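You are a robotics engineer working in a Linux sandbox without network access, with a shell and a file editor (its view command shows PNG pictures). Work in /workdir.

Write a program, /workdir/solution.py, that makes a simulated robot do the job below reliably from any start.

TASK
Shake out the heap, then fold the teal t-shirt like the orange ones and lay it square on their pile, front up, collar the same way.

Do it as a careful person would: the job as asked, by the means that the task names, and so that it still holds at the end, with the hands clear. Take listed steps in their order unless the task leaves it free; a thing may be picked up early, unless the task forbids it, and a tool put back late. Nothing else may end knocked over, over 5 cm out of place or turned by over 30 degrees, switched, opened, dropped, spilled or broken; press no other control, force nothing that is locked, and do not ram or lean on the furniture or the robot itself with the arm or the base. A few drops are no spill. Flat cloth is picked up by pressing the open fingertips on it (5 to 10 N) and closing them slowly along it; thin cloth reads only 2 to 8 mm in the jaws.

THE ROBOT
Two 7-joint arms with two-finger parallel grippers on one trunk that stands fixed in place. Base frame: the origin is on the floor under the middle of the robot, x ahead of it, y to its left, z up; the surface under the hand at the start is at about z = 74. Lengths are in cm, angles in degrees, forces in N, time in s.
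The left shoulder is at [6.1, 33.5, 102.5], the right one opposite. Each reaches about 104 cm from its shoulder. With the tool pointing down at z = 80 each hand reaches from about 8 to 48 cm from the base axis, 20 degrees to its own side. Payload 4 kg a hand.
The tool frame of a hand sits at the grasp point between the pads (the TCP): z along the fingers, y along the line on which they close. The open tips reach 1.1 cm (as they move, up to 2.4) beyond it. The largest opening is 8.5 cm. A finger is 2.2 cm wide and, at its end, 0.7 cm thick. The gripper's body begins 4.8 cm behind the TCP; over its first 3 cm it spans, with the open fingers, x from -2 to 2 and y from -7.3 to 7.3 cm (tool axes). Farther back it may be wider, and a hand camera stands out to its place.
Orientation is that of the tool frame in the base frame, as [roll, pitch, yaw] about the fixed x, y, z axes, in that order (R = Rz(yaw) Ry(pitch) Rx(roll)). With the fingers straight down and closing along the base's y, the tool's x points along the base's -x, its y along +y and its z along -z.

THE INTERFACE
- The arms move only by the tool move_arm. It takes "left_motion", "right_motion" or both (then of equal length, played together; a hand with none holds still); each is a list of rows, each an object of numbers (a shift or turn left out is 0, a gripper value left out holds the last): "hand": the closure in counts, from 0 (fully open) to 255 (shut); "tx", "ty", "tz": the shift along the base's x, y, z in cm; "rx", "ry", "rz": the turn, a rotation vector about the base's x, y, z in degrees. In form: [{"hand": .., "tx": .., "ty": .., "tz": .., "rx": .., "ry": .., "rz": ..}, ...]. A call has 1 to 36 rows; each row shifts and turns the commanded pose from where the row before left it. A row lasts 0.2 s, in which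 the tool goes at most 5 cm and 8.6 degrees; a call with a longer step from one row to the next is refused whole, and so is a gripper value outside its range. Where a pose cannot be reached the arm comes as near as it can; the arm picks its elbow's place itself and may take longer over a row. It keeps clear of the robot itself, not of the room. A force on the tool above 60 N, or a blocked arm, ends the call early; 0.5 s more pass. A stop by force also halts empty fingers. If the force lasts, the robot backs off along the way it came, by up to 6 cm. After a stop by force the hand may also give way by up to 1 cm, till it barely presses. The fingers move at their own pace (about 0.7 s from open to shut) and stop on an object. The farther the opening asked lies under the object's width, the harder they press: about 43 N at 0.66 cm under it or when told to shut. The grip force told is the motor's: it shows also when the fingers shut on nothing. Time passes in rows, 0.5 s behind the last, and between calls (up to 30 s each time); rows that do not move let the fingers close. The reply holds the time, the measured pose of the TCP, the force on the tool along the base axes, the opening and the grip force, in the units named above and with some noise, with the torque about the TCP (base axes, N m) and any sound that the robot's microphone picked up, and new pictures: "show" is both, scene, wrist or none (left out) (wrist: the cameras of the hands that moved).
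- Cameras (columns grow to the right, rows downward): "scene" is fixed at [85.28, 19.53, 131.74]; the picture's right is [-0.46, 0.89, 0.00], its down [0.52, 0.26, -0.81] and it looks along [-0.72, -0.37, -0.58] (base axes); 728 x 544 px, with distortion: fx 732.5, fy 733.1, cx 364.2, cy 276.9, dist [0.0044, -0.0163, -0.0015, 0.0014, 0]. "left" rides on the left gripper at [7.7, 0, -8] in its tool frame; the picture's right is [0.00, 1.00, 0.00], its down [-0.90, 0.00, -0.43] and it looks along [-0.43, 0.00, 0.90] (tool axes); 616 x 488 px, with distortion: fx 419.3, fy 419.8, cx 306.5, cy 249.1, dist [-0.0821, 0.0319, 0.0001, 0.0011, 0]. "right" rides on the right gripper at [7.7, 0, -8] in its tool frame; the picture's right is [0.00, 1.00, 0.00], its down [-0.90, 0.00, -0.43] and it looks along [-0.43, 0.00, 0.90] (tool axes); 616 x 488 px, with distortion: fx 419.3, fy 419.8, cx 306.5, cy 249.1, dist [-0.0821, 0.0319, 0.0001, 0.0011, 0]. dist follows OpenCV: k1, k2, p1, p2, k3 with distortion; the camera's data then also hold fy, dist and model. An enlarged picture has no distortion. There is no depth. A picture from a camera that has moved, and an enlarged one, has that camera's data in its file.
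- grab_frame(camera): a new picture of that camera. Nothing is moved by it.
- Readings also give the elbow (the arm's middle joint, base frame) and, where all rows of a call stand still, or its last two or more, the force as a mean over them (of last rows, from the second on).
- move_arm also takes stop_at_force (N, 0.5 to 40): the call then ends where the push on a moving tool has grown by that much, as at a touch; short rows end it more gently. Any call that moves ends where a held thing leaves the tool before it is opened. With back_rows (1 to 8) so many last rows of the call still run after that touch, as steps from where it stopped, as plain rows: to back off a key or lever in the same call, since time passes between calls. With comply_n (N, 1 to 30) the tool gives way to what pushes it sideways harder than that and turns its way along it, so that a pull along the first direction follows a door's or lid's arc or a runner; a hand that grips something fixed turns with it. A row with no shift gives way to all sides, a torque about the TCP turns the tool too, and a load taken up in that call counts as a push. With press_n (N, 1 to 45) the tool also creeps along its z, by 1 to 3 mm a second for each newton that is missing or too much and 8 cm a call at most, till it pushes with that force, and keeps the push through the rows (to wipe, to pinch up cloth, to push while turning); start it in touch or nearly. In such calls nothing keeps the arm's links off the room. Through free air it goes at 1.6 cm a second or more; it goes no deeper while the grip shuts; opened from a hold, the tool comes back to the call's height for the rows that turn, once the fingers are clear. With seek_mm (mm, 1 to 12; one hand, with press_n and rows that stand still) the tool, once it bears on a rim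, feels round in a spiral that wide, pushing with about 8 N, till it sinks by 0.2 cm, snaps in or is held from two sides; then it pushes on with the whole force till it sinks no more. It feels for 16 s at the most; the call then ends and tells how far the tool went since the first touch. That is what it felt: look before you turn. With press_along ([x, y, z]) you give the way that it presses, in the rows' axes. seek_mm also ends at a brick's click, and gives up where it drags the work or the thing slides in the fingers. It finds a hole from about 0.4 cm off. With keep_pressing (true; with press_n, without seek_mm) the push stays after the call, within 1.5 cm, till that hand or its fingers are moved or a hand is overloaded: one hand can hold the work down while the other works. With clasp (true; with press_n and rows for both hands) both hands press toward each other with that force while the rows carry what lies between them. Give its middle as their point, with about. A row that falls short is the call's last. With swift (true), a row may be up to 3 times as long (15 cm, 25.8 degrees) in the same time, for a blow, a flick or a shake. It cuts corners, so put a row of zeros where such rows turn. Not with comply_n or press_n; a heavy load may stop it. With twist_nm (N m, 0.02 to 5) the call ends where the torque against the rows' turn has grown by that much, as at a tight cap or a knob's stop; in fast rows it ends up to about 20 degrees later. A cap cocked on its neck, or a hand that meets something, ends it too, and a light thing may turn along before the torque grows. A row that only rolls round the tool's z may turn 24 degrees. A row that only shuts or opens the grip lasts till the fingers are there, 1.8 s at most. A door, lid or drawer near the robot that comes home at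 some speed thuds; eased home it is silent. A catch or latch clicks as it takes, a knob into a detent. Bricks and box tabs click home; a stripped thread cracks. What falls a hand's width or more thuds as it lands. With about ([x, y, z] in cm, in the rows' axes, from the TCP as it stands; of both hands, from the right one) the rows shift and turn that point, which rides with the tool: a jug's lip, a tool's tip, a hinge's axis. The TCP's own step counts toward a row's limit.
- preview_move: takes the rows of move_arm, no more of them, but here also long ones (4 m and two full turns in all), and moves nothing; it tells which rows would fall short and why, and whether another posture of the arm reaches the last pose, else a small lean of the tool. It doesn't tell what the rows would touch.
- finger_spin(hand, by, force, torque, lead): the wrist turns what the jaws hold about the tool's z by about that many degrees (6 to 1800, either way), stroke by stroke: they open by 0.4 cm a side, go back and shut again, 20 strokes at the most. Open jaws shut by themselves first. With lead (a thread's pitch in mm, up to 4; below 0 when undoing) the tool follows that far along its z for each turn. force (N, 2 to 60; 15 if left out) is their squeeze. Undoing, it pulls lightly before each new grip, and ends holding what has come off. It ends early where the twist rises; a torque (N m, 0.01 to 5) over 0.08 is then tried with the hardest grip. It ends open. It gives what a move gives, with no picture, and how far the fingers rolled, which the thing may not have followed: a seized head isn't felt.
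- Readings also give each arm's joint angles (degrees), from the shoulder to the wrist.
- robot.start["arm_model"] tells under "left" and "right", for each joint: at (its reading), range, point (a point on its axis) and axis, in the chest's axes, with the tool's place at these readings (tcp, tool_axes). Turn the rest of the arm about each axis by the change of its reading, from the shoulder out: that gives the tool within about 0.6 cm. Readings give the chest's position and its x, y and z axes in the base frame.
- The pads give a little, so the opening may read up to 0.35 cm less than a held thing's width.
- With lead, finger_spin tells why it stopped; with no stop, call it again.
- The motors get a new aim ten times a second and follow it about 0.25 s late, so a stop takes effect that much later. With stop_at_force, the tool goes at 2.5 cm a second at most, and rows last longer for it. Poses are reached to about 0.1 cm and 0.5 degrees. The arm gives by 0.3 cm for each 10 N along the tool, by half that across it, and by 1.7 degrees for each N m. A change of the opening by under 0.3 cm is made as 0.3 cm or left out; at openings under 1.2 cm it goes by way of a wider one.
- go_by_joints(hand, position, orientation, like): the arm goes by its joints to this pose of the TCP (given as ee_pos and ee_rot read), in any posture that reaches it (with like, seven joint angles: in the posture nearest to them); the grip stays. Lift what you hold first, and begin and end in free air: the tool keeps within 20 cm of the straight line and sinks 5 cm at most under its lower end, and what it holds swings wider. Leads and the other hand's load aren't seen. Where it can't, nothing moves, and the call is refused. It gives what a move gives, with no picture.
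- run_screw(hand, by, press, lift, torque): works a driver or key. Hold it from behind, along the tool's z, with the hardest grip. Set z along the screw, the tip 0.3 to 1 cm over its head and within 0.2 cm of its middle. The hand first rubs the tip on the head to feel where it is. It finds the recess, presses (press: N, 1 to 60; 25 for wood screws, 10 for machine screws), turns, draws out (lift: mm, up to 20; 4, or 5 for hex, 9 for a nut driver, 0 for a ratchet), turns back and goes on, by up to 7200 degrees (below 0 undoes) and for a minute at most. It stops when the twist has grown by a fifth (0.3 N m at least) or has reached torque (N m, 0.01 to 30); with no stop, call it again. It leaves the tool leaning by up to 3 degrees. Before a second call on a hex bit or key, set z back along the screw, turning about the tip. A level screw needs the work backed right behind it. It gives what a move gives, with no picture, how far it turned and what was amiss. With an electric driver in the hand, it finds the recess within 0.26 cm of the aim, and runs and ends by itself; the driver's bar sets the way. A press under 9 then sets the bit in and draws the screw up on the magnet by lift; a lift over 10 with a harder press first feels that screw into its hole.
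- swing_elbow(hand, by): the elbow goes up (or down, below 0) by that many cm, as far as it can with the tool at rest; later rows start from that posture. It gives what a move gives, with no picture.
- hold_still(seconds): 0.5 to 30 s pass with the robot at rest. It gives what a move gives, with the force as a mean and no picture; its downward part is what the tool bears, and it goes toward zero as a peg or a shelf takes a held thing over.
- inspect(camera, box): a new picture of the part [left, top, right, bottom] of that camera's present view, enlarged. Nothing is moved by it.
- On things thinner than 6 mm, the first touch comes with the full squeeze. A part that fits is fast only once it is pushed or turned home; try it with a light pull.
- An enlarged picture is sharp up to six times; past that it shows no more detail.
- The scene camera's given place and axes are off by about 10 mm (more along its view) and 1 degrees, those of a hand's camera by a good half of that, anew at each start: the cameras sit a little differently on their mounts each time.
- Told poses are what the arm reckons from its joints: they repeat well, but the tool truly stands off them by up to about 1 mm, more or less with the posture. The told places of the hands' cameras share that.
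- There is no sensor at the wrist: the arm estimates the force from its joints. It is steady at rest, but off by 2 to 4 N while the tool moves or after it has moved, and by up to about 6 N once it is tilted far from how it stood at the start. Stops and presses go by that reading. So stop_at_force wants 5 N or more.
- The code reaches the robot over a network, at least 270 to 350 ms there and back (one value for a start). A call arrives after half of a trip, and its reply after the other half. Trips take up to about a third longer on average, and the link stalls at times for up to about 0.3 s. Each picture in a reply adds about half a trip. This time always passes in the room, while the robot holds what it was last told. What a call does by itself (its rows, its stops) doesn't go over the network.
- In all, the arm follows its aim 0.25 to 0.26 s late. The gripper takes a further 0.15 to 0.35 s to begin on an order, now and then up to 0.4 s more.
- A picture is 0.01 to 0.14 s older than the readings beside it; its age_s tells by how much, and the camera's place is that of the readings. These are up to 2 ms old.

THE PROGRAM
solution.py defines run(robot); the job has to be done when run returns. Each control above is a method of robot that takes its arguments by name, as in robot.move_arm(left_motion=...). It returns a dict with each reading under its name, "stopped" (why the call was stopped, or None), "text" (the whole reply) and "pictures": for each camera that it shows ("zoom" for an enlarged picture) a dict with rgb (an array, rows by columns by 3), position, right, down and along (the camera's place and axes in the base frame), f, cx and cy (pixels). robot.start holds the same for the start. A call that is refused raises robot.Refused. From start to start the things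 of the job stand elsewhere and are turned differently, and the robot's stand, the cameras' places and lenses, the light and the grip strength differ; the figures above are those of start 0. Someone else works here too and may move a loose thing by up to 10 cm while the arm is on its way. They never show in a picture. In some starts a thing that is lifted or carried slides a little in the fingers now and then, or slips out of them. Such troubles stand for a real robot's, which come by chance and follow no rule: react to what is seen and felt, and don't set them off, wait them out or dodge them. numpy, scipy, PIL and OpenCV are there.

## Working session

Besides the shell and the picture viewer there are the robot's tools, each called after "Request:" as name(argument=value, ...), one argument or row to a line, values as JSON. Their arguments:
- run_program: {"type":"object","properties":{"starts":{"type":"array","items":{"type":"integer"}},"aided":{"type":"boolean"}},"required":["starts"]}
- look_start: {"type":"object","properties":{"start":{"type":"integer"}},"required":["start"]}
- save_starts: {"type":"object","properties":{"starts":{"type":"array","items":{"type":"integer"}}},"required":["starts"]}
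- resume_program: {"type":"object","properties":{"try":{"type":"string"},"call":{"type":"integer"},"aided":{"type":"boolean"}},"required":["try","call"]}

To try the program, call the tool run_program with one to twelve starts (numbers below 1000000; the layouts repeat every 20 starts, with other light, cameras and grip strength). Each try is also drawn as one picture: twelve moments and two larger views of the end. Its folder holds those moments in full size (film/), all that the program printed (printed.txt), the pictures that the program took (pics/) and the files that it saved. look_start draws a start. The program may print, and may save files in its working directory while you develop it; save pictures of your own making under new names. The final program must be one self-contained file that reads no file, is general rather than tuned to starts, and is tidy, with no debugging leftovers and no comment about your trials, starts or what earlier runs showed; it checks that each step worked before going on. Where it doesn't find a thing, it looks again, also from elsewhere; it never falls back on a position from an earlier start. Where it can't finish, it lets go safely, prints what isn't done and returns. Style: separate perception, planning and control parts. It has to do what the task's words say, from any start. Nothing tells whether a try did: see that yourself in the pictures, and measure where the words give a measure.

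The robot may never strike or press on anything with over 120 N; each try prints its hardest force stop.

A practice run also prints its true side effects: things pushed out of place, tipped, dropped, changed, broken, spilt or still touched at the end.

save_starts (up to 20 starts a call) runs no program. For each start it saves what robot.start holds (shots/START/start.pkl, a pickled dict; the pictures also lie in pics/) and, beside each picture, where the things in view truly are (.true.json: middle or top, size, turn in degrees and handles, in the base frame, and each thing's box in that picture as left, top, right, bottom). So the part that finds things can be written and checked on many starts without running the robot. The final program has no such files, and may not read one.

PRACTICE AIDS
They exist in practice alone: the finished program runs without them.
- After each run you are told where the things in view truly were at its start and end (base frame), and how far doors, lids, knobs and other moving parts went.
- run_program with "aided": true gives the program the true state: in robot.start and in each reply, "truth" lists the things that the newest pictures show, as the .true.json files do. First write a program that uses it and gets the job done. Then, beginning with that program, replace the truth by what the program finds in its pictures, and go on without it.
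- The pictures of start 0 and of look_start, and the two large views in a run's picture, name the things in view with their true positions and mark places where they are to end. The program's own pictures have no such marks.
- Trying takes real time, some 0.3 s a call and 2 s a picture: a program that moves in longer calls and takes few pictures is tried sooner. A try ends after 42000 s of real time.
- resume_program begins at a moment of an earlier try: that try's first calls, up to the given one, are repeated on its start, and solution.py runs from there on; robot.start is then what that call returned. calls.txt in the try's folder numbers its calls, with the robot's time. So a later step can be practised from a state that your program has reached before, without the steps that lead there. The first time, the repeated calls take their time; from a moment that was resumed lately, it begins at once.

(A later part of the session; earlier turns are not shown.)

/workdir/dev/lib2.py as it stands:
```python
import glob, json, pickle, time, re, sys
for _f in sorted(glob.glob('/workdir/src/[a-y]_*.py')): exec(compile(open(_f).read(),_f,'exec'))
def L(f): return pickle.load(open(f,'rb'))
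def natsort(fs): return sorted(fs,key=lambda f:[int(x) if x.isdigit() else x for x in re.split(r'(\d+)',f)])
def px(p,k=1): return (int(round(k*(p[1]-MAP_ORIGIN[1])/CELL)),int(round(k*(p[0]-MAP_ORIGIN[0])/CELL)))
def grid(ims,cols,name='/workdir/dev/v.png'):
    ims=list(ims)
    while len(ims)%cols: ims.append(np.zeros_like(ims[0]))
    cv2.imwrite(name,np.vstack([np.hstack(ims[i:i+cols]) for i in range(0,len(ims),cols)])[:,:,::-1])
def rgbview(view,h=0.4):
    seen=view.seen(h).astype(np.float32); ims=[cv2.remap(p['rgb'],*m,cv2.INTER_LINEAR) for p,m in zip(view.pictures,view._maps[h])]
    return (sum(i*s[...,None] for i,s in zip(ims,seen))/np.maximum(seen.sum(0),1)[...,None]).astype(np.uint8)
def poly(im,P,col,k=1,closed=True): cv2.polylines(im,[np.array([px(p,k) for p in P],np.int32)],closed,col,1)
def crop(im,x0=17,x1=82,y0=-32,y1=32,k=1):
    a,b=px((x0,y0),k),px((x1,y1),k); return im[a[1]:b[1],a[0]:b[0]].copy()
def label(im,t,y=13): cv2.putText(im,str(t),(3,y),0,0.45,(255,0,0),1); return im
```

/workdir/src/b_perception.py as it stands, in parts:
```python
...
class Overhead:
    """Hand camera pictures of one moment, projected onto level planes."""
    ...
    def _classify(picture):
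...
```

Request:
run_program(
  starts=[0,2,7,9,13,16],
  aided=true,
)

```text
start 0: the program ran to its end; ended at 438 s after 130 calls; force stops 0; side effects: none; picture: runs/014_start0/film.png
truly, at the start (base frame, cm): teal t-shirt middle [48.5, -6.3, 77.4], its own corners (two of the hem, then the upper outer ends) [[47.8, -10.7, 74.1], [45.8, -5.7, 74.2], [47.6, 5.3, 74.1], [54.3, -10.3, 74.1]], the middle of its top edge [48.6, -3.4, 79.7], 18% lying open; folded orange t-shirt middle [43.3, 32.3, 78.0], turned -98.0 degrees; folded orange t-shirt middle [43.9, 32.9, 75.9], turned -101.0 degrees; laundry board middle [43.8, 32.7, 74.4], turned -99.0 degrees; laundry tub middle [66.0, -35.8, 78.2], turned -74.0 degrees
truly, at the end (base frame, cm): teal t-shirt middle [45.5, -0.6, 74.6], its own corners (two of the hem, then the upper outer ends) [[58.7, 20.3, 74.6], [31.4, 20.5, 74.2], [23.4, -12.4, 74.8], [65.9, -7.7, 74.1]], the middle of its top edge [46.6, -18.7, 74.2], 88% lying open

start 2: the program ran to its end; ended at 430 s after 131 calls; force stops 0; side effects: none; picture: runs/014_start2/film.png
truly, at the start (base frame, cm): teal t-shirt middle [53.8, -4.1, 77.2], its own corners (two of the hem, then the upper outer ends) [[45.9, -4.5, 74.1], [53.1, -3.7, 74.1], [58.7, -13.9, 74.1], [48.3, 3.6, 74.1]], the middle of its top edge [62.2, -6.3, 74.5], 21% lying open; folded orange t-shirt middle [51.0, 30.9, 78.0], turned -97.0 degrees; laundry tub middle [67.3, -38.4, 78.2], turned -91.0 degrees; folded orange t-shirt middle [51.6, 31.4, 75.9], turned -99.0 degrees; laundry board middle [51.5, 31.3, 74.4], turned -98.0 degrees
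truly, at the end (base frame, cm): teal t-shirt middle [52.7, -5.8, 74.6], its own corners (two of the hem, then the upper outer ends) [[73.6, 10.2, 75.1], [75.1, -20.6, 74.9], [43.8, -28.7, 75.1], [47.2, 8.0, 75.1]], the middle of its top edge [38.0, -5.2, 74.2], 84% lying open

start 7: the program ran to its end; ended at 441 s after 131 calls; force stops 0; side effects: none; picture: runs/014_start7/film.png
truly, at the start (base frame, cm): teal t-shirt middle [43.8, 0.9, 77.2], its own corners (two of the hem, then the upper outer ends) [[35.9, 0.5, 74.1], [43.1, 1.3, 74.1], [48.7, -8.9, 74.1], [38.3, 8.6, 74.1]], the middle of its top edge [52.2, -1.3, 74.5], 21% lying open; folded orange t-shirt middle [36.0, 37.2, 78.0], turned -83.0 degrees; folded orange t-shirt middle [36.5, 37.9, 75.9], turned -85.0 degrees; laundry tub middle [61.2, -33.3, 78.2], turned -96.0 degrees; laundry board middle [36.5, 37.7, 74.4], turned -84.0 degrees
truly, at the end (base frame, cm): teal t-shirt middle [35.6, 37.6, 80.5], its own corners (two of the hem, then the upper outer ends) [[43.9, 41.7, 80.4], [44.9, 30.7, 80.2], [40.2, 36.8, 80.5], [37.9, 39.9, 80.3]], the middle of its top edge [46.9, 40.1, 79.1], 29% lying open; folded orange t-shirt middle [36.0, 37.2, 78.0], turned -82.0 degrees; folded orange t-shirt middle [36.5, 37.9, 75.9], turned -85.0 degrees; laundry board middle [36.5, 37.7, 74.4], turned -84.0 degrees

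start 9: the program ran to its end; ended at 399 s after 121 calls; force stops 0; side effects: none; picture: runs/014_start9/film.png
truly, at the start (base frame, cm): teal t-shirt middle [43.5, 1.3, 77.4], its own corners (two of the hem, then the upper outer ends) [[44.2, 5.7, 74.1], [46.2, 0.7, 74.2], [44.4, -10.3, 74.1], [37.7, 5.3, 74.1]], the middle of its top edge [43.4, -1.6, 79.7], 19% lying open; folded orange t-shirt middle [43.4, 36.6, 78.0], turned -83.0 degrees; folded orange t-shirt middle [43.9, 37.3, 75.9], turned -86.0 degrees; laundry board middle [43.9, 37.1, 74.4], turned -85.0 degrees; laundry tub middle [61.9, -32.2, 78.2], turned -91.0 degrees
truly, at the end (base frame, cm): teal t-shirt middle [42.4, 37.2, 80.5], its own corners (two of the hem, then the upper outer ends) [[49.9, 44.0, 79.5], [52.0, 34.5, 80.1], [43.9, 34.3, 79.9], [47.2, 42.0, 80.5]], the middle of its top edge [54.2, 36.4, 79.2], 29% lying open; folded orange t-shirt middle [43.4, 36.6, 78.0], turned -83.0 degrees; folded orange t-shirt middle [43.9, 37.3, 75.9], turned -86.0 degrees; laundry board middle [43.9, 37.1, 74.4], turned -85.0 degrees

start 13: the program ran to its end; ended at 424 s after 127 calls; force stops 0; side effects: none; picture: runs/014_start13/film.png
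truly, at the start (base frame, cm): teal t-shirt middle [43.5, 1.3, 77.4], its own corners (two of the hem, then the upper outer ends) [[44.2, 5.7, 74.1], [46.2, 0.7, 74.2], [44.4, -10.3, 74.1], [37.7, 5.3, 74.1]], the middle of its top edge [43.4, -1.6, 79.7], 19% lying open; laundry tub middle [58.5, -33.7, 78.2], turned -77.0 degrees; folded orange t-shirt middle [41.3, 36.6, 78.0], turned -85.0 degrees; folded orange t-shirt middle [41.8, 37.3, 75.9], turned -87.0 degrees; laundry board middle [41.8, 37.1, 74.4], turned -86.0 degrees
truly, at the end (base frame, cm): teal t-shirt middle [32.4, -0.5, 75.2], its own corners (two of the hem, then the upper outer ends) [[23.5, -25.6, 74.2], [26.9, -6.1, 74.2], [43.8, 19.3, 74.9], [38.8, 2.7, 74.1]], the middle of its top edge [26.8, 16.0, 75.7], 42% lying open

start 16: the program ran to its end; ended at 426 s after 127 calls; force stops 0; side effects: none; picture: runs/014_start16/film.png
truly, at the start (base frame, cm): teal t-shirt middle [53.5, -11.3, 77.4], its own corners (two of the hem, then the upper outer ends) [[52.8, -15.7, 74.1], [50.8, -10.7, 74.2], [52.6, 0.3, 74.1], [59.3, -15.3, 74.1]], the middle of its top edge [53.6, -8.4, 79.7], 18% lying open; folded orange t-shirt middle [46.9, 25.8, 78.0], turned -97.0 degrees; laundry tub middle [70.5, -41.0, 78.2], turned -66.0 degrees; folded orange t-shirt middle [47.5, 26.3, 75.9], turned -100.0 degrees; laundry board middle [47.4, 26.1, 74.4], turned -99.0 degrees
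truly, at the end (base frame, cm): teal t-shirt middle [57.3, -10.2, 75.2], its own corners (two of the hem, then the upper outer ends) [[38.3, -26.5, 74.2], [57.3, -13.9, 78.0], [77.6, -2.8, 75.0], [55.8, -10.8, 74.6]], the middle of its top edge [68.8, 3.9, 74.6], 40% lying open
```

```bash
cd /workdir; cat > dev/sumry.sh <<'EOF'
#!/bin/bash
# usage: sumry.sh RUN starts...
r=$1; shift
for s in "$@"; do echo "== $s"; grep -v '^ *$' /workdir/runs/${r}_start$s/printed.txt | grep -v "^   t=" | sed -e 's/^LOOK \([0-9]*\) t \([0-9.]*\) active \([0-9]*\).*lies_open.: \([0-9.]*\).*/#\1 t\2 o\4/' -e 's/^LOOK \([0-9]*\) t \([0-9.]*\).*/#\1 t\2/' -e 's/^DO \([a-z ]*\) {.*/DO \1/' -e 's/^STEP [a-z_]* True/ok/' -e 's/^   preview refuses.*/x/' | tr '\n' ' ' | sed 's/ #/\n#/g' | cut -c1-250; echo; done
EOF
chmod +x dev/sumry.sh; dev/sumry.sh 014 0 2 7 9 13 16
```

```text
== 0
#1 t34.2 o0.18
#2 t39.2 o0.18 DO shake out ok
#3 t70.4 o0.32 DO stretch ok
#4 t100.8 o0.42    fit sc63 at [ 37.9 -28.4] a111.5 body 0.27 extra 5 up False STEP open_lays False DO shake out ok
#5 t137.3 o0.47 DO stretch ok
#6 t168.6 o0.54    fit sc95 at [47.3  3.7] a-145.0 body 0.38 extra 18 up True DO lay open ok
#7 t200.0 o0.8    fit sc109 at [28.6 -9. ] a8.3 body 0.48 extra 4 up False STEP open_lays False DO shake out ok
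#8 t233.9 o0.41 DO stretch ok
#9 t268.8 o0.55    fit sc92 at [ 31.4 -30.1] a96.0 body 0.47 extra 37 up False STEP open_lays False DO shake out ok
#10 t301.3 o0.55 DO stretch ok
#11 t333.9 o0.5    fit sc83 at [45.9  5.5] a-138.4 body 0.32 extra 6 up False STEP open_lays False DO shake out ok
#12 t365.8 o0.37 DO stretch ok
#13 t397.8 o0.55    fit sc92 at [49.5  2.5] a-144.5 body 0.45 extra 10 up False DO lay open ok
#14 t431.4 o0.88    fit sc156 at [ 46.9 -20.6] a92.9 body 0.83 extra 5 up True Not done: dev time limit 

== 2
#1 t33.7 o0.21
#2 t38.2 o0.21 DO shake out ok
#3 t69.5 o0.41 DO stretch ok
#4 t103.5 o0.46    fit sc75 at [ 45.8 -23.3] a132.2 body 0.32 extra 27 up False STEP open_lays False DO shake out ok
#5 t134.6 o0.43 DO stretch ok
#6 t165.7 o0.51    fit sc81 at [ 48.7 -20.2] a137.3 body 0.39 extra 38 up False STEP open_lays False DO shake out ok
#7 t197.6 o0.38 DO stretch ok
#8 t228.4 o0.52    fit sc88 at [ 50.4 -20.8] a140.0 body 0.28 extra 9 up False STEP open_lays False DO shake out ok
#9 t265.2 o0.36 DO stretch ok
#10 t299.3 o0.56    fit sc95 at [ 54.7 -20.5] a145.5 body 0.31 extra 6 up False STEP open_lays False DO shake out ok
#11 t330.6 o0.45 DO stretch ok
#12 t360.9 o0.59    fit sc111 at [ 55.1 -20.7] a145.7 body 0.42 extra 9 up False DO lay open ok
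#13 t393.0 o0.88    fit sc158 at [ 50.9 -21. ] a88.6 body 0.83 extra 1 up False DO lay open ok
#14 t420.4 o0.84    fit sc133 at [31.3 -6.2] a1.9 body 0.72 extra 4 up False Not done: dev time limit 

== 7
#1 t34.0 o0.21
#2 t40.4 o0.21 DO shake out ok
#3 t74.9 o0.45 DO stretch ok
#4 t106.6 o0.52    fit sc98 at [ 44.5 -19.1] a137.1 body 0.33 extra 7 up False STEP open_lays False DO shake out ok
#5 t140.0 o0.4 DO stretch ok
#6 t168.6 o0.55    fit sc113 at [ 40.7 -18.5] a137.9 body 0.43 extra 11 up False DO lay open ok
#7 t198.6 o0.82    fit sc121 at [ 51.5 -16.9] a109.7 body 0.55 extra 2 up False STEP open_lays False DO shake out ok
#8 t231.7 o0.36 DO stretch ok
#9 t264.1 o0.63    fit sc107 at [12.8 -3.9] a8.3 body 0.68 extra 21 up False DO lay open ok
#10 t295.4 o0.89    fit sc168 at [26.  -1.8] a2.5 body 0.93 extra 1 up False DO lay open ok
#11 t325.2 o0.95    fit sc197 at [28.8  0.9] a-1.4 body 0.98 extra 11 up False    edges [18.9 21.8 21.1 19.9 15.9 15.9 15.8 15.9 16.  16.  15.9] [19.8 23.1 23.  20.9 16.  16.1 16.  16.1 15.9 15.8 15.5] DO fold a flank ok
#12 t349.0 o0.75    fit sc136 at [29.1  1.2] a0.1 body 0.96 extra 13 up False    edges [9.8 9.6 9.2 9.1 9.  9.2 9.  8.9 8.6 8.4 8.4] [20.  23.4 23.6 21.2 16.  16.  16.  15.8 15.8 15.4 15.2] DO fold a flank ok
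#13 t375.7 o0.5    strip [30.1  2.2] 3.3 len 43.4 off -0.7 [18.9 18.8 18.6 17.9 17.8 17.6 17.5 16.8 15.2 15.9 15.7] DO fold in half ok
#14 t401.0 o0.27    packet [40.8  3.3] -176.7 [21.2 19.9] fill 0.91
#15 t408.5 o0.27 DO carry to the pile ok
#16 t434.9 o0.29
#17 t440.1 o0.29 FINAL True turn 4.1 size [22.3 20.4] over [ 0.4  1.2 -0.6  0.6] fill 0.90 

== 9
#1 t33.9 o0.19
#2 t40.4 o0.19 DO shake out ok
#3 t74.3 o0.42 DO stretch stretch: a pinch caught nothing
#4 t94.4 o0.42 DO stretch ok
#5 t122.7 o0.64    fit sc97 at [ 42.8 -22.6] a114.4 body 0.28 extra 5 up False DO lay open ok
#6 t155.1 o0.84    fit sc128 at [26.7  0.3] a4.6 body 0.60 extra 8 up False STEP open_lays False DO shake out ok
#7 t193.1 o0.45 DO stretch ok
#8 t222.6 o0.64    fit sc109 at [43.5  8.9] a-130.5 body 0.29 extra 9 up True DO lay open ok
#9 t255.3 o0.73    fit sc111 at [21.6 -8.5] a19.8 body 0.69 extra 6 up False DO lay open ok
#10 t284.4 o0.93    fit sc187 at [25.8  0.1] a-0.1 body 0.99 extra 3 up False    edges [17.4 19.9 19.6 17.8 16.  16.  15.8 15.8 15.6 15.6 15.2] [18.1 20.1 20.5 19.9 15.6 15.5 15.4 15.6 15.6 15.6 15.8] DO fold a flank ok
#11 t305.1 o0.73    fit sc132 at [26.1  0.4] a1.4 body 1.00 extra 9 up False    edges [8.9 9.  8.7 8.6 8.7 8.7 8.8 8.7 8.5 8.3 8.2] [18.5 20.5 20.9 20.2 15.8 15.8 15.9 16.  15.8 15.9 16. ] DO fold a flank ok
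#12 t332.9 o0.51    strip [26.8 -1.1] 2.7 len 43.1 off 0.2 [18.8 18.9 18.5 18.5 18.4 18.3 18.3 18.  17.6 16.8 15.9] DO fold in half ok
#13 t359.4 o0.27    packet [38. -1.] -176.2 [22.1 19.2] fill 0.91
#14 t366.8 o0.27 DO carry to the pile ok
#15 t391.4 o0.29
#16 t398.6 o0.29 FINAL True turn -0.9 size [22.6 19.8] over [ 0.   1.  -0.2 -0. ] fill 0.91 

== 13
#1 t34.0 o0.19
#2 t37.4 o0.19 DO shake out ok
#3 t69.2 o0.38 DO stretch ok
#4 t99.0 o0.61    fit sc82 at [12.1 -7.2] a-11.2 body 0.40 extra 3 up False STEP open_lays False DO shake out ok
#5 t133.5 o0.47 DO stretch ok
#6 t166.7 o0.63    fit sc123 at [ 44.6 -19. ] a135.1 body 0.42 extra 7 up True DO lay open ok
#7 t200.8 o0.79    fit sc116 at [29.  -3.8] a21.1 body 0.65 extra 2 up False STEP open_lays False DO shake out ok
#8 t230.8 o0.37 DO stretch ok
#9 t260.2 o0.35    fit sc71 at [38.6 -6.7] a173.6 body 0.24 extra 25 up False STEP open_lays False DO shake out ok
#10 t297.7 o0.38 DO stretch ok
#11 t330.4 o0.32    fit sc66 at [36.8 -5.5] a179.0 body 0.23 extra 10 up False STEP open_lays False DO shake out ok
#12 t366.6 o0.39 DO stretch stretch: a pinch caught nothing
#13 t386.0 o0.4 DO stretch ok
#14 t417.3 o0.42    fit sc63 at [38.7 20.1] a-87.0 body 0.40 extra 28 up False STEP open_lays False Not done: dev time limit 

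== 16
#1 t32.2 o0.18
#2 t36.8 o0.18 DO shake out ok
#3 t68.7 o0.32 DO stretch ok
#4 t101.4 o0.4    fit sc63 at [ 37.7 -33.9] a103.3 body 0.31 extra 9 up False STEP open_lays False DO shake out ok
#5 t138.6 o0.49 DO stretch ok
#6 t170.7 o0.55    fit sc97 at [46.5  3. ] a-121.5 body 0.32 extra 6 up True DO lay open ok
#7 t202.8 o0.71    fit sc95 at [ 31.7 -14.7] a23.4 body 0.46 extra 5 up False STEP open_lays False DO shake out ok
#8 t232.2 o0.44 DO stretch ok
#9 t260.8 o0.65    fit sc134 at [54.  -2.5] a-143.8 body 0.45 extra 10 up False DO lay open ok
#10 t299.5 o0.94    fit sc178 at [ 53.8 -27.5] a102.0 body 0.94 extra 18 up False x DO lay open ok
#11 t332.1 o0.91    fit sc158 at [ 34.3 -14.3] a20.7 body 0.88 extra 8 up False DO lay open ok
#12 t365.4 o0.93    fit sc186 at [ 32.2 -13.8] a16.4 body 0.99 extra 18 up False    edges [17.6 18.5 18.8 18.9 16.  16.  16.1 16.2 16.1 16.1 15.6] [20.9 20.4 20.1 19.9 16.3 16.1 16.1 16.  15.8 15.7 15.5] DO fold a flank ok
#13 t384.7 o0.71    fit sc123 at [ 32.  -12.8] a16.5 body 0.95 extra 8 up False    edges [9.1 8.9 8.3 8.2 8.3 8.3 8.2 8.  7.5 6.7 5.9] [20.6 20.7 20.3 20.3 16.3 16.  16.  15.9 15.7 15.6 15.3] STEP second_flank_folds False DO shake out ok
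#14 t421.5 o0.4 Not done: dev time limit 
```

```bash
cd /workdir && K=0.72 C=6 python dev/looks.py 014 0 2
```

```text
(no output)
```

View /workdir/dev/v.png

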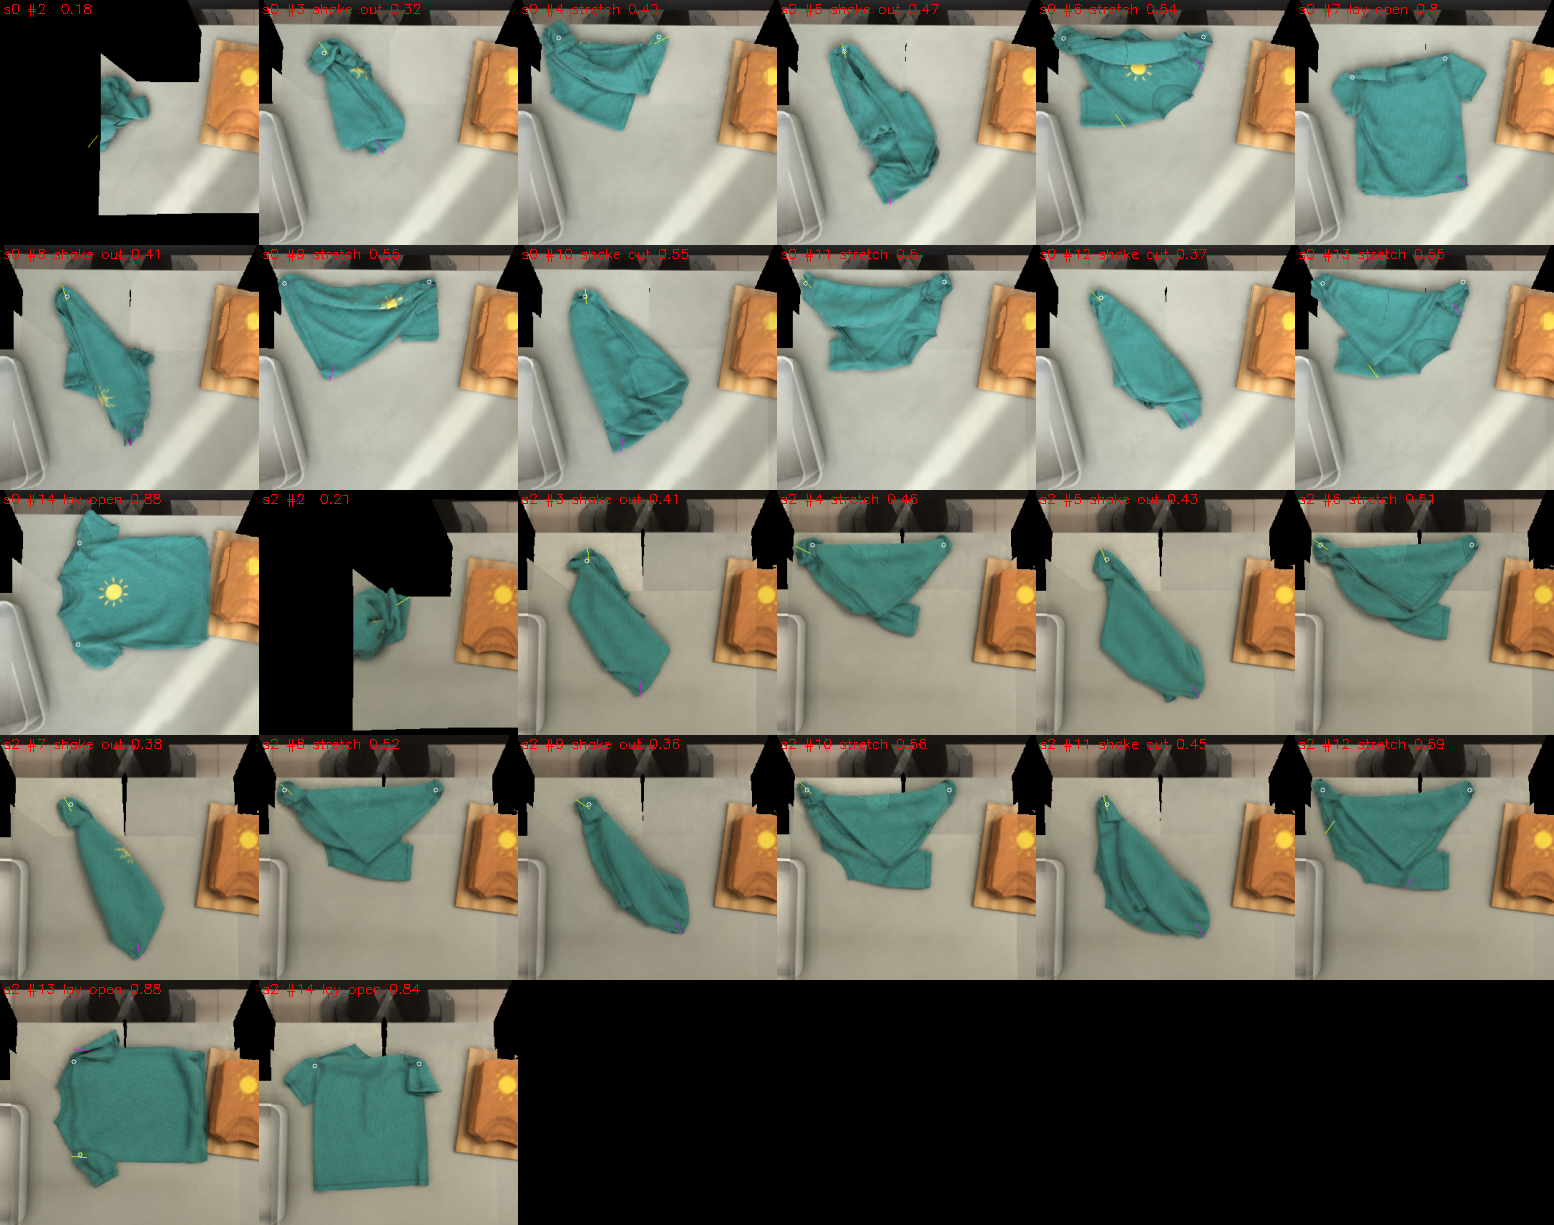

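```bash
cd /workdir && for s in 0 2 7 9 13 16; do grep "real=" runs/014_start$s/printed.txt | tail -1 | cut -c1-30; done; K=0.72 C=6 python dev/looks.py 014 7:3-14 9:3-13 && cp dev/v.png dev/v1.png;  K=0.72 C=6 python dev/looks.py 014 13:3-14 16:3-14
```

```text
   t=437.7 real=6322 n=1 {} No
   t=429.7 real=6336 n=1 {} No
   t=440.1 real=6367 n=7 {'sho
   t=398.6 real=5612 n=7 {'sho
   t=424.0 real=6216 n=1 {} No
   t=426.0 real=6197 n=1 {} No
```

View /workdir/dev/v1.png

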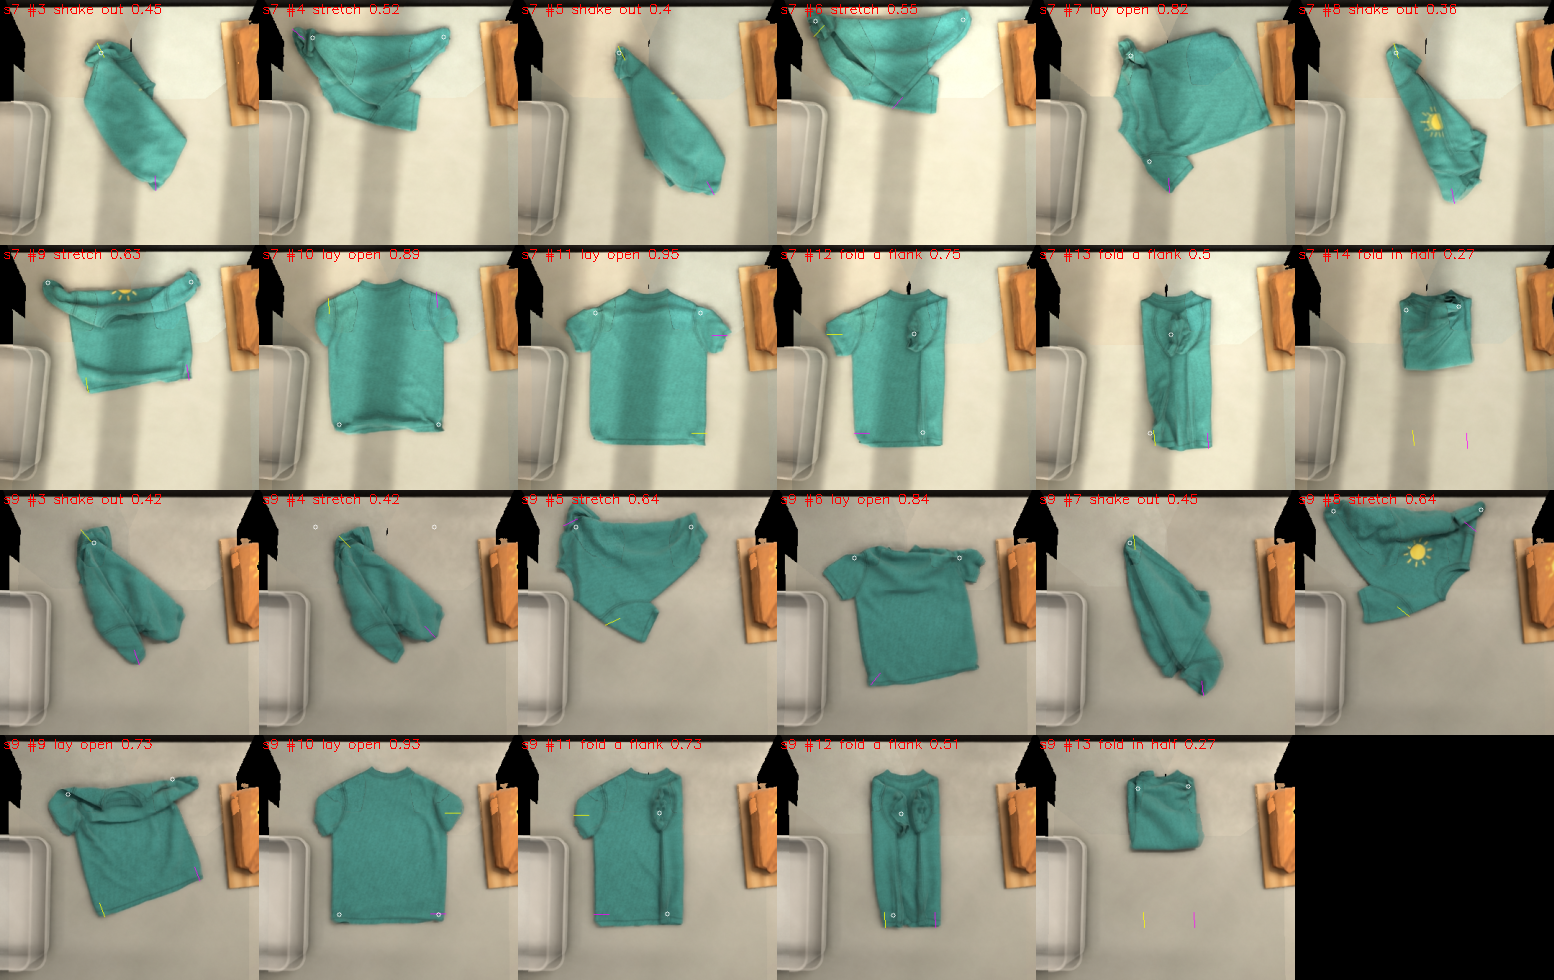

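View /workdir/dev/v.png

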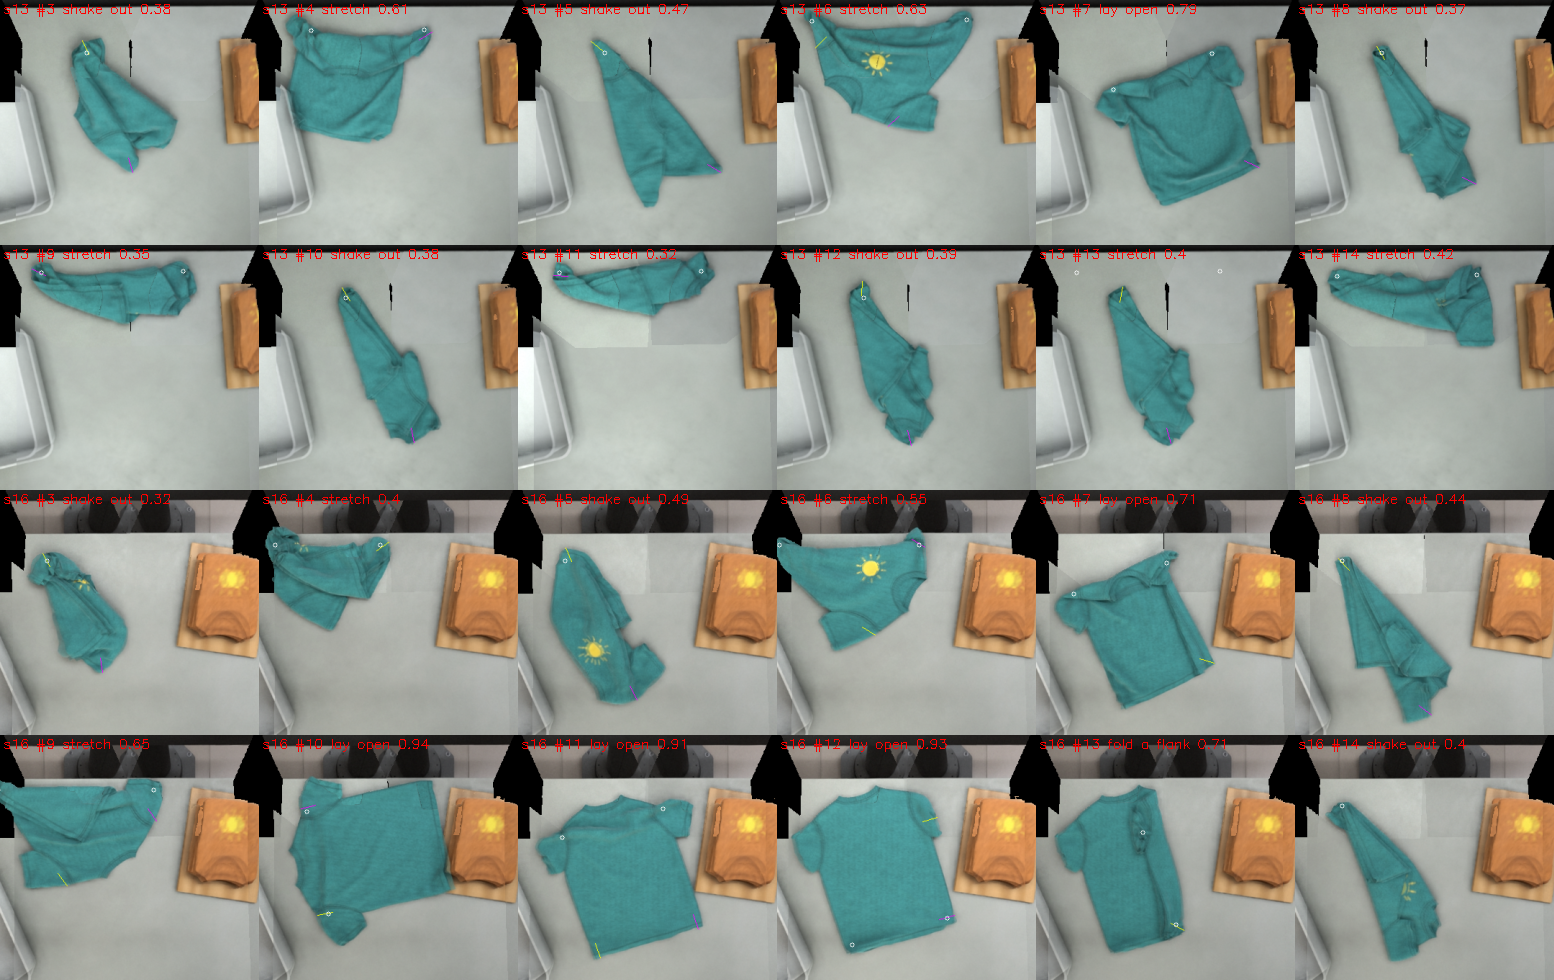

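```bash
cd /workdir && cat > dev/t_zoom.py <<'EOF'
"""usage: t_zoom.py RUN start:look ... : raw wrist picture cropped round the teal shirt"""
exec(open('/workdir/dev/lib2.py').read())
ims=[]; S=int(__import__('os').environ.get('S',380)); COLS=int(__import__('os').environ.get('C',4))
for a in sys.argv[2:]:
    s,n=a.split(':'); d=L(f'/workdir/runs/{sys.argv[1]}_start{s}/look{int(n):02d}.pkl'); p=d['pictures'][0]
    m=cv2.morphologyEx(np.uint8(Overhead._classify(p)['teal']),cv2.MORPH_OPEN,np.ones((5,5),np.uint8)); ys,xs=np.nonzero(m); c=((xs.min()+xs.max())/2,(ys.min()+ys.max())/2); r=int(max(np.ptp(xs),np.ptp(ys))+30)
    im=cv2.resize(cv2.getRectSubPix(p['rgb'],(r,r),c),(S,S),interpolation=cv2.INTER_CUBIC)
    t=[t for t in d['truth'] or [] if 'teal' in t['name']]
    ims.append(label(im,f"{a} top {t[0]['top_z'] if t else ''}"))
grid(ims,COLS)
EOF
python dev/t_zoom.py 014 7:11 7:12 7:13 7:14 9:10 9:11 9:12 9:13 7:17 9:16 16:12 16:13; ls runs/014_start9/film
```

```text
00_0s.png
01_31s.png
02_62s.png
03_89s.png
04_112s.png
05_143s.png
06_181s.png
07_211s.png
08_248s.png
09_295s.png
10_352s.png
11_399s.png
```

View /workdir/dev/v.png

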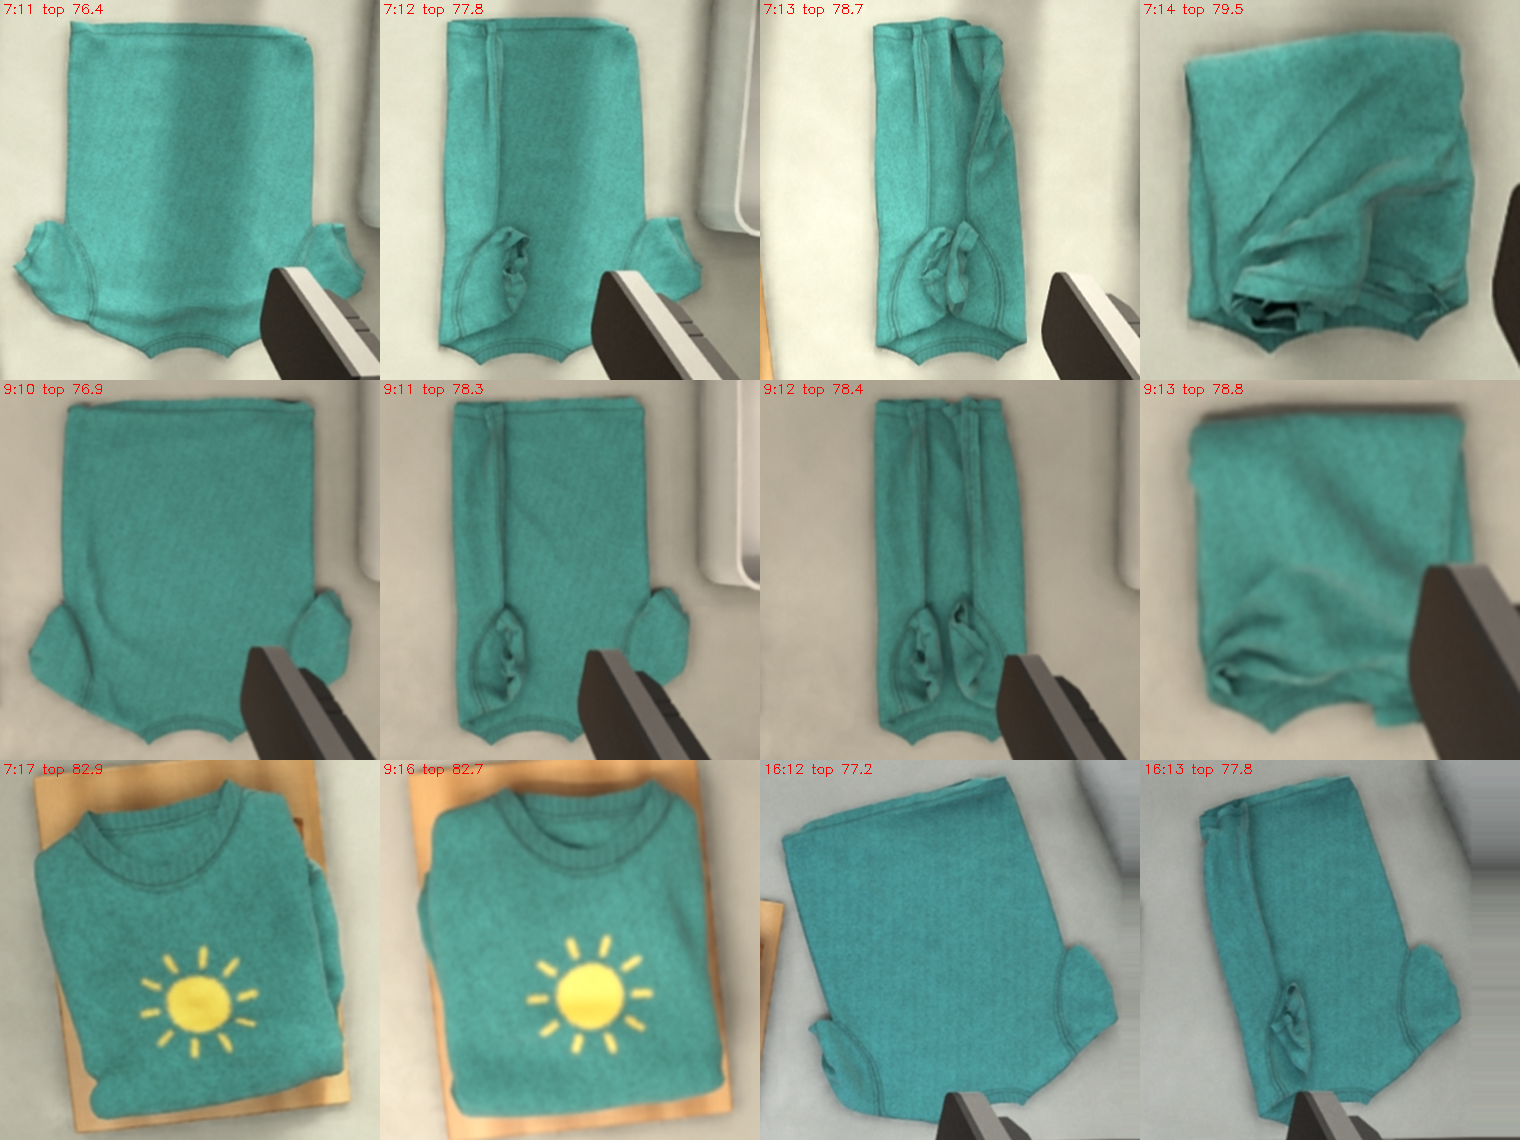

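```bash
cd /workdir && ls runs/008_start4/*.pkl runs/010_start4/*.pkl runs/011_start4/*.pkl | tr '\n' ' '; python - <<'EOF'
exec(open('/workdir/dev/lib2.py').read())
for f in natsort(glob.glob('/workdir/runs/*/look*.pkl')):
    try: d=L(f)
    except Exception as e: continue
    t=[t for t in (d.get('truth') or []) if 'teal' in t['name']]
    if t and t[0].get('lies_open',0)>0.85: print(f[14:],t[0]['lies_open'],t[0]['top_z'],d['plan'][0] if d.get('plan') else None)
EOF
```

```text
runs/008_start4/look00.pkl runs/008_start4/look01.pkl runs/008_start4/look02.pkl runs/008_start4/look03.pkl runs/010_start4/look00.pkl runs/010_start4/look01.pkl runs/010_start4/look02.pkl runs/011_start4/look00.pkl runs/011_start4/look01.pkl 008_start4/look01.pkl 0.9 76.9 shoulder11
008_start4/look02.pkl 0.93 76.5 shoulder15
008_start4/look03.pkl 0.93 77.3 hem14.6
009_start4/look00.pkl 0.93 76.5 shoulder15
010_start4/look00.pkl 0.93 76.5 shoulder15
014_start0/look14.pkl 0.88 77.2 lay open
014_start2/look13.pkl 0.88 77.1 lay open
014_start7/look10.pkl 0.89 77.3 lay open
014_start7/look11.pkl 0.95 76.4 lay open
014_start9/look10.pkl 0.93 76.9 lay open
014_start16/look10.pkl 0.94 77.8 lay open
014_start16/look11.pkl 0.91 76.7 lay open
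014_start16/look12.pkl 0.93 77.2 lay open
```

```bash
cd /workdir && python dev/t_zoom.py 014 0:7 0:14 2:13 2:14 16:10 16:11 9:6 13:7 && cp dev/v.png dev/v1.png; python dev/t_zoom.py 010 4:0 4:1; cp dev/v.png /tmp/a.png; python dev/t_zoom.py 011 4:0 4:1; python -c "
import cv2,numpy as np
a,b,c=cv2.imread('/tmp/a.png'),cv2.imread('/workdir/dev/v.png'),cv2.imread('/workdir/dev/v1.png'); cv2.imwrite('/workdir/dev/v.png',np.vstack([np.hstack([a[:,:760],b[:,:760]]),c]))"
```

```text
(no output)
```

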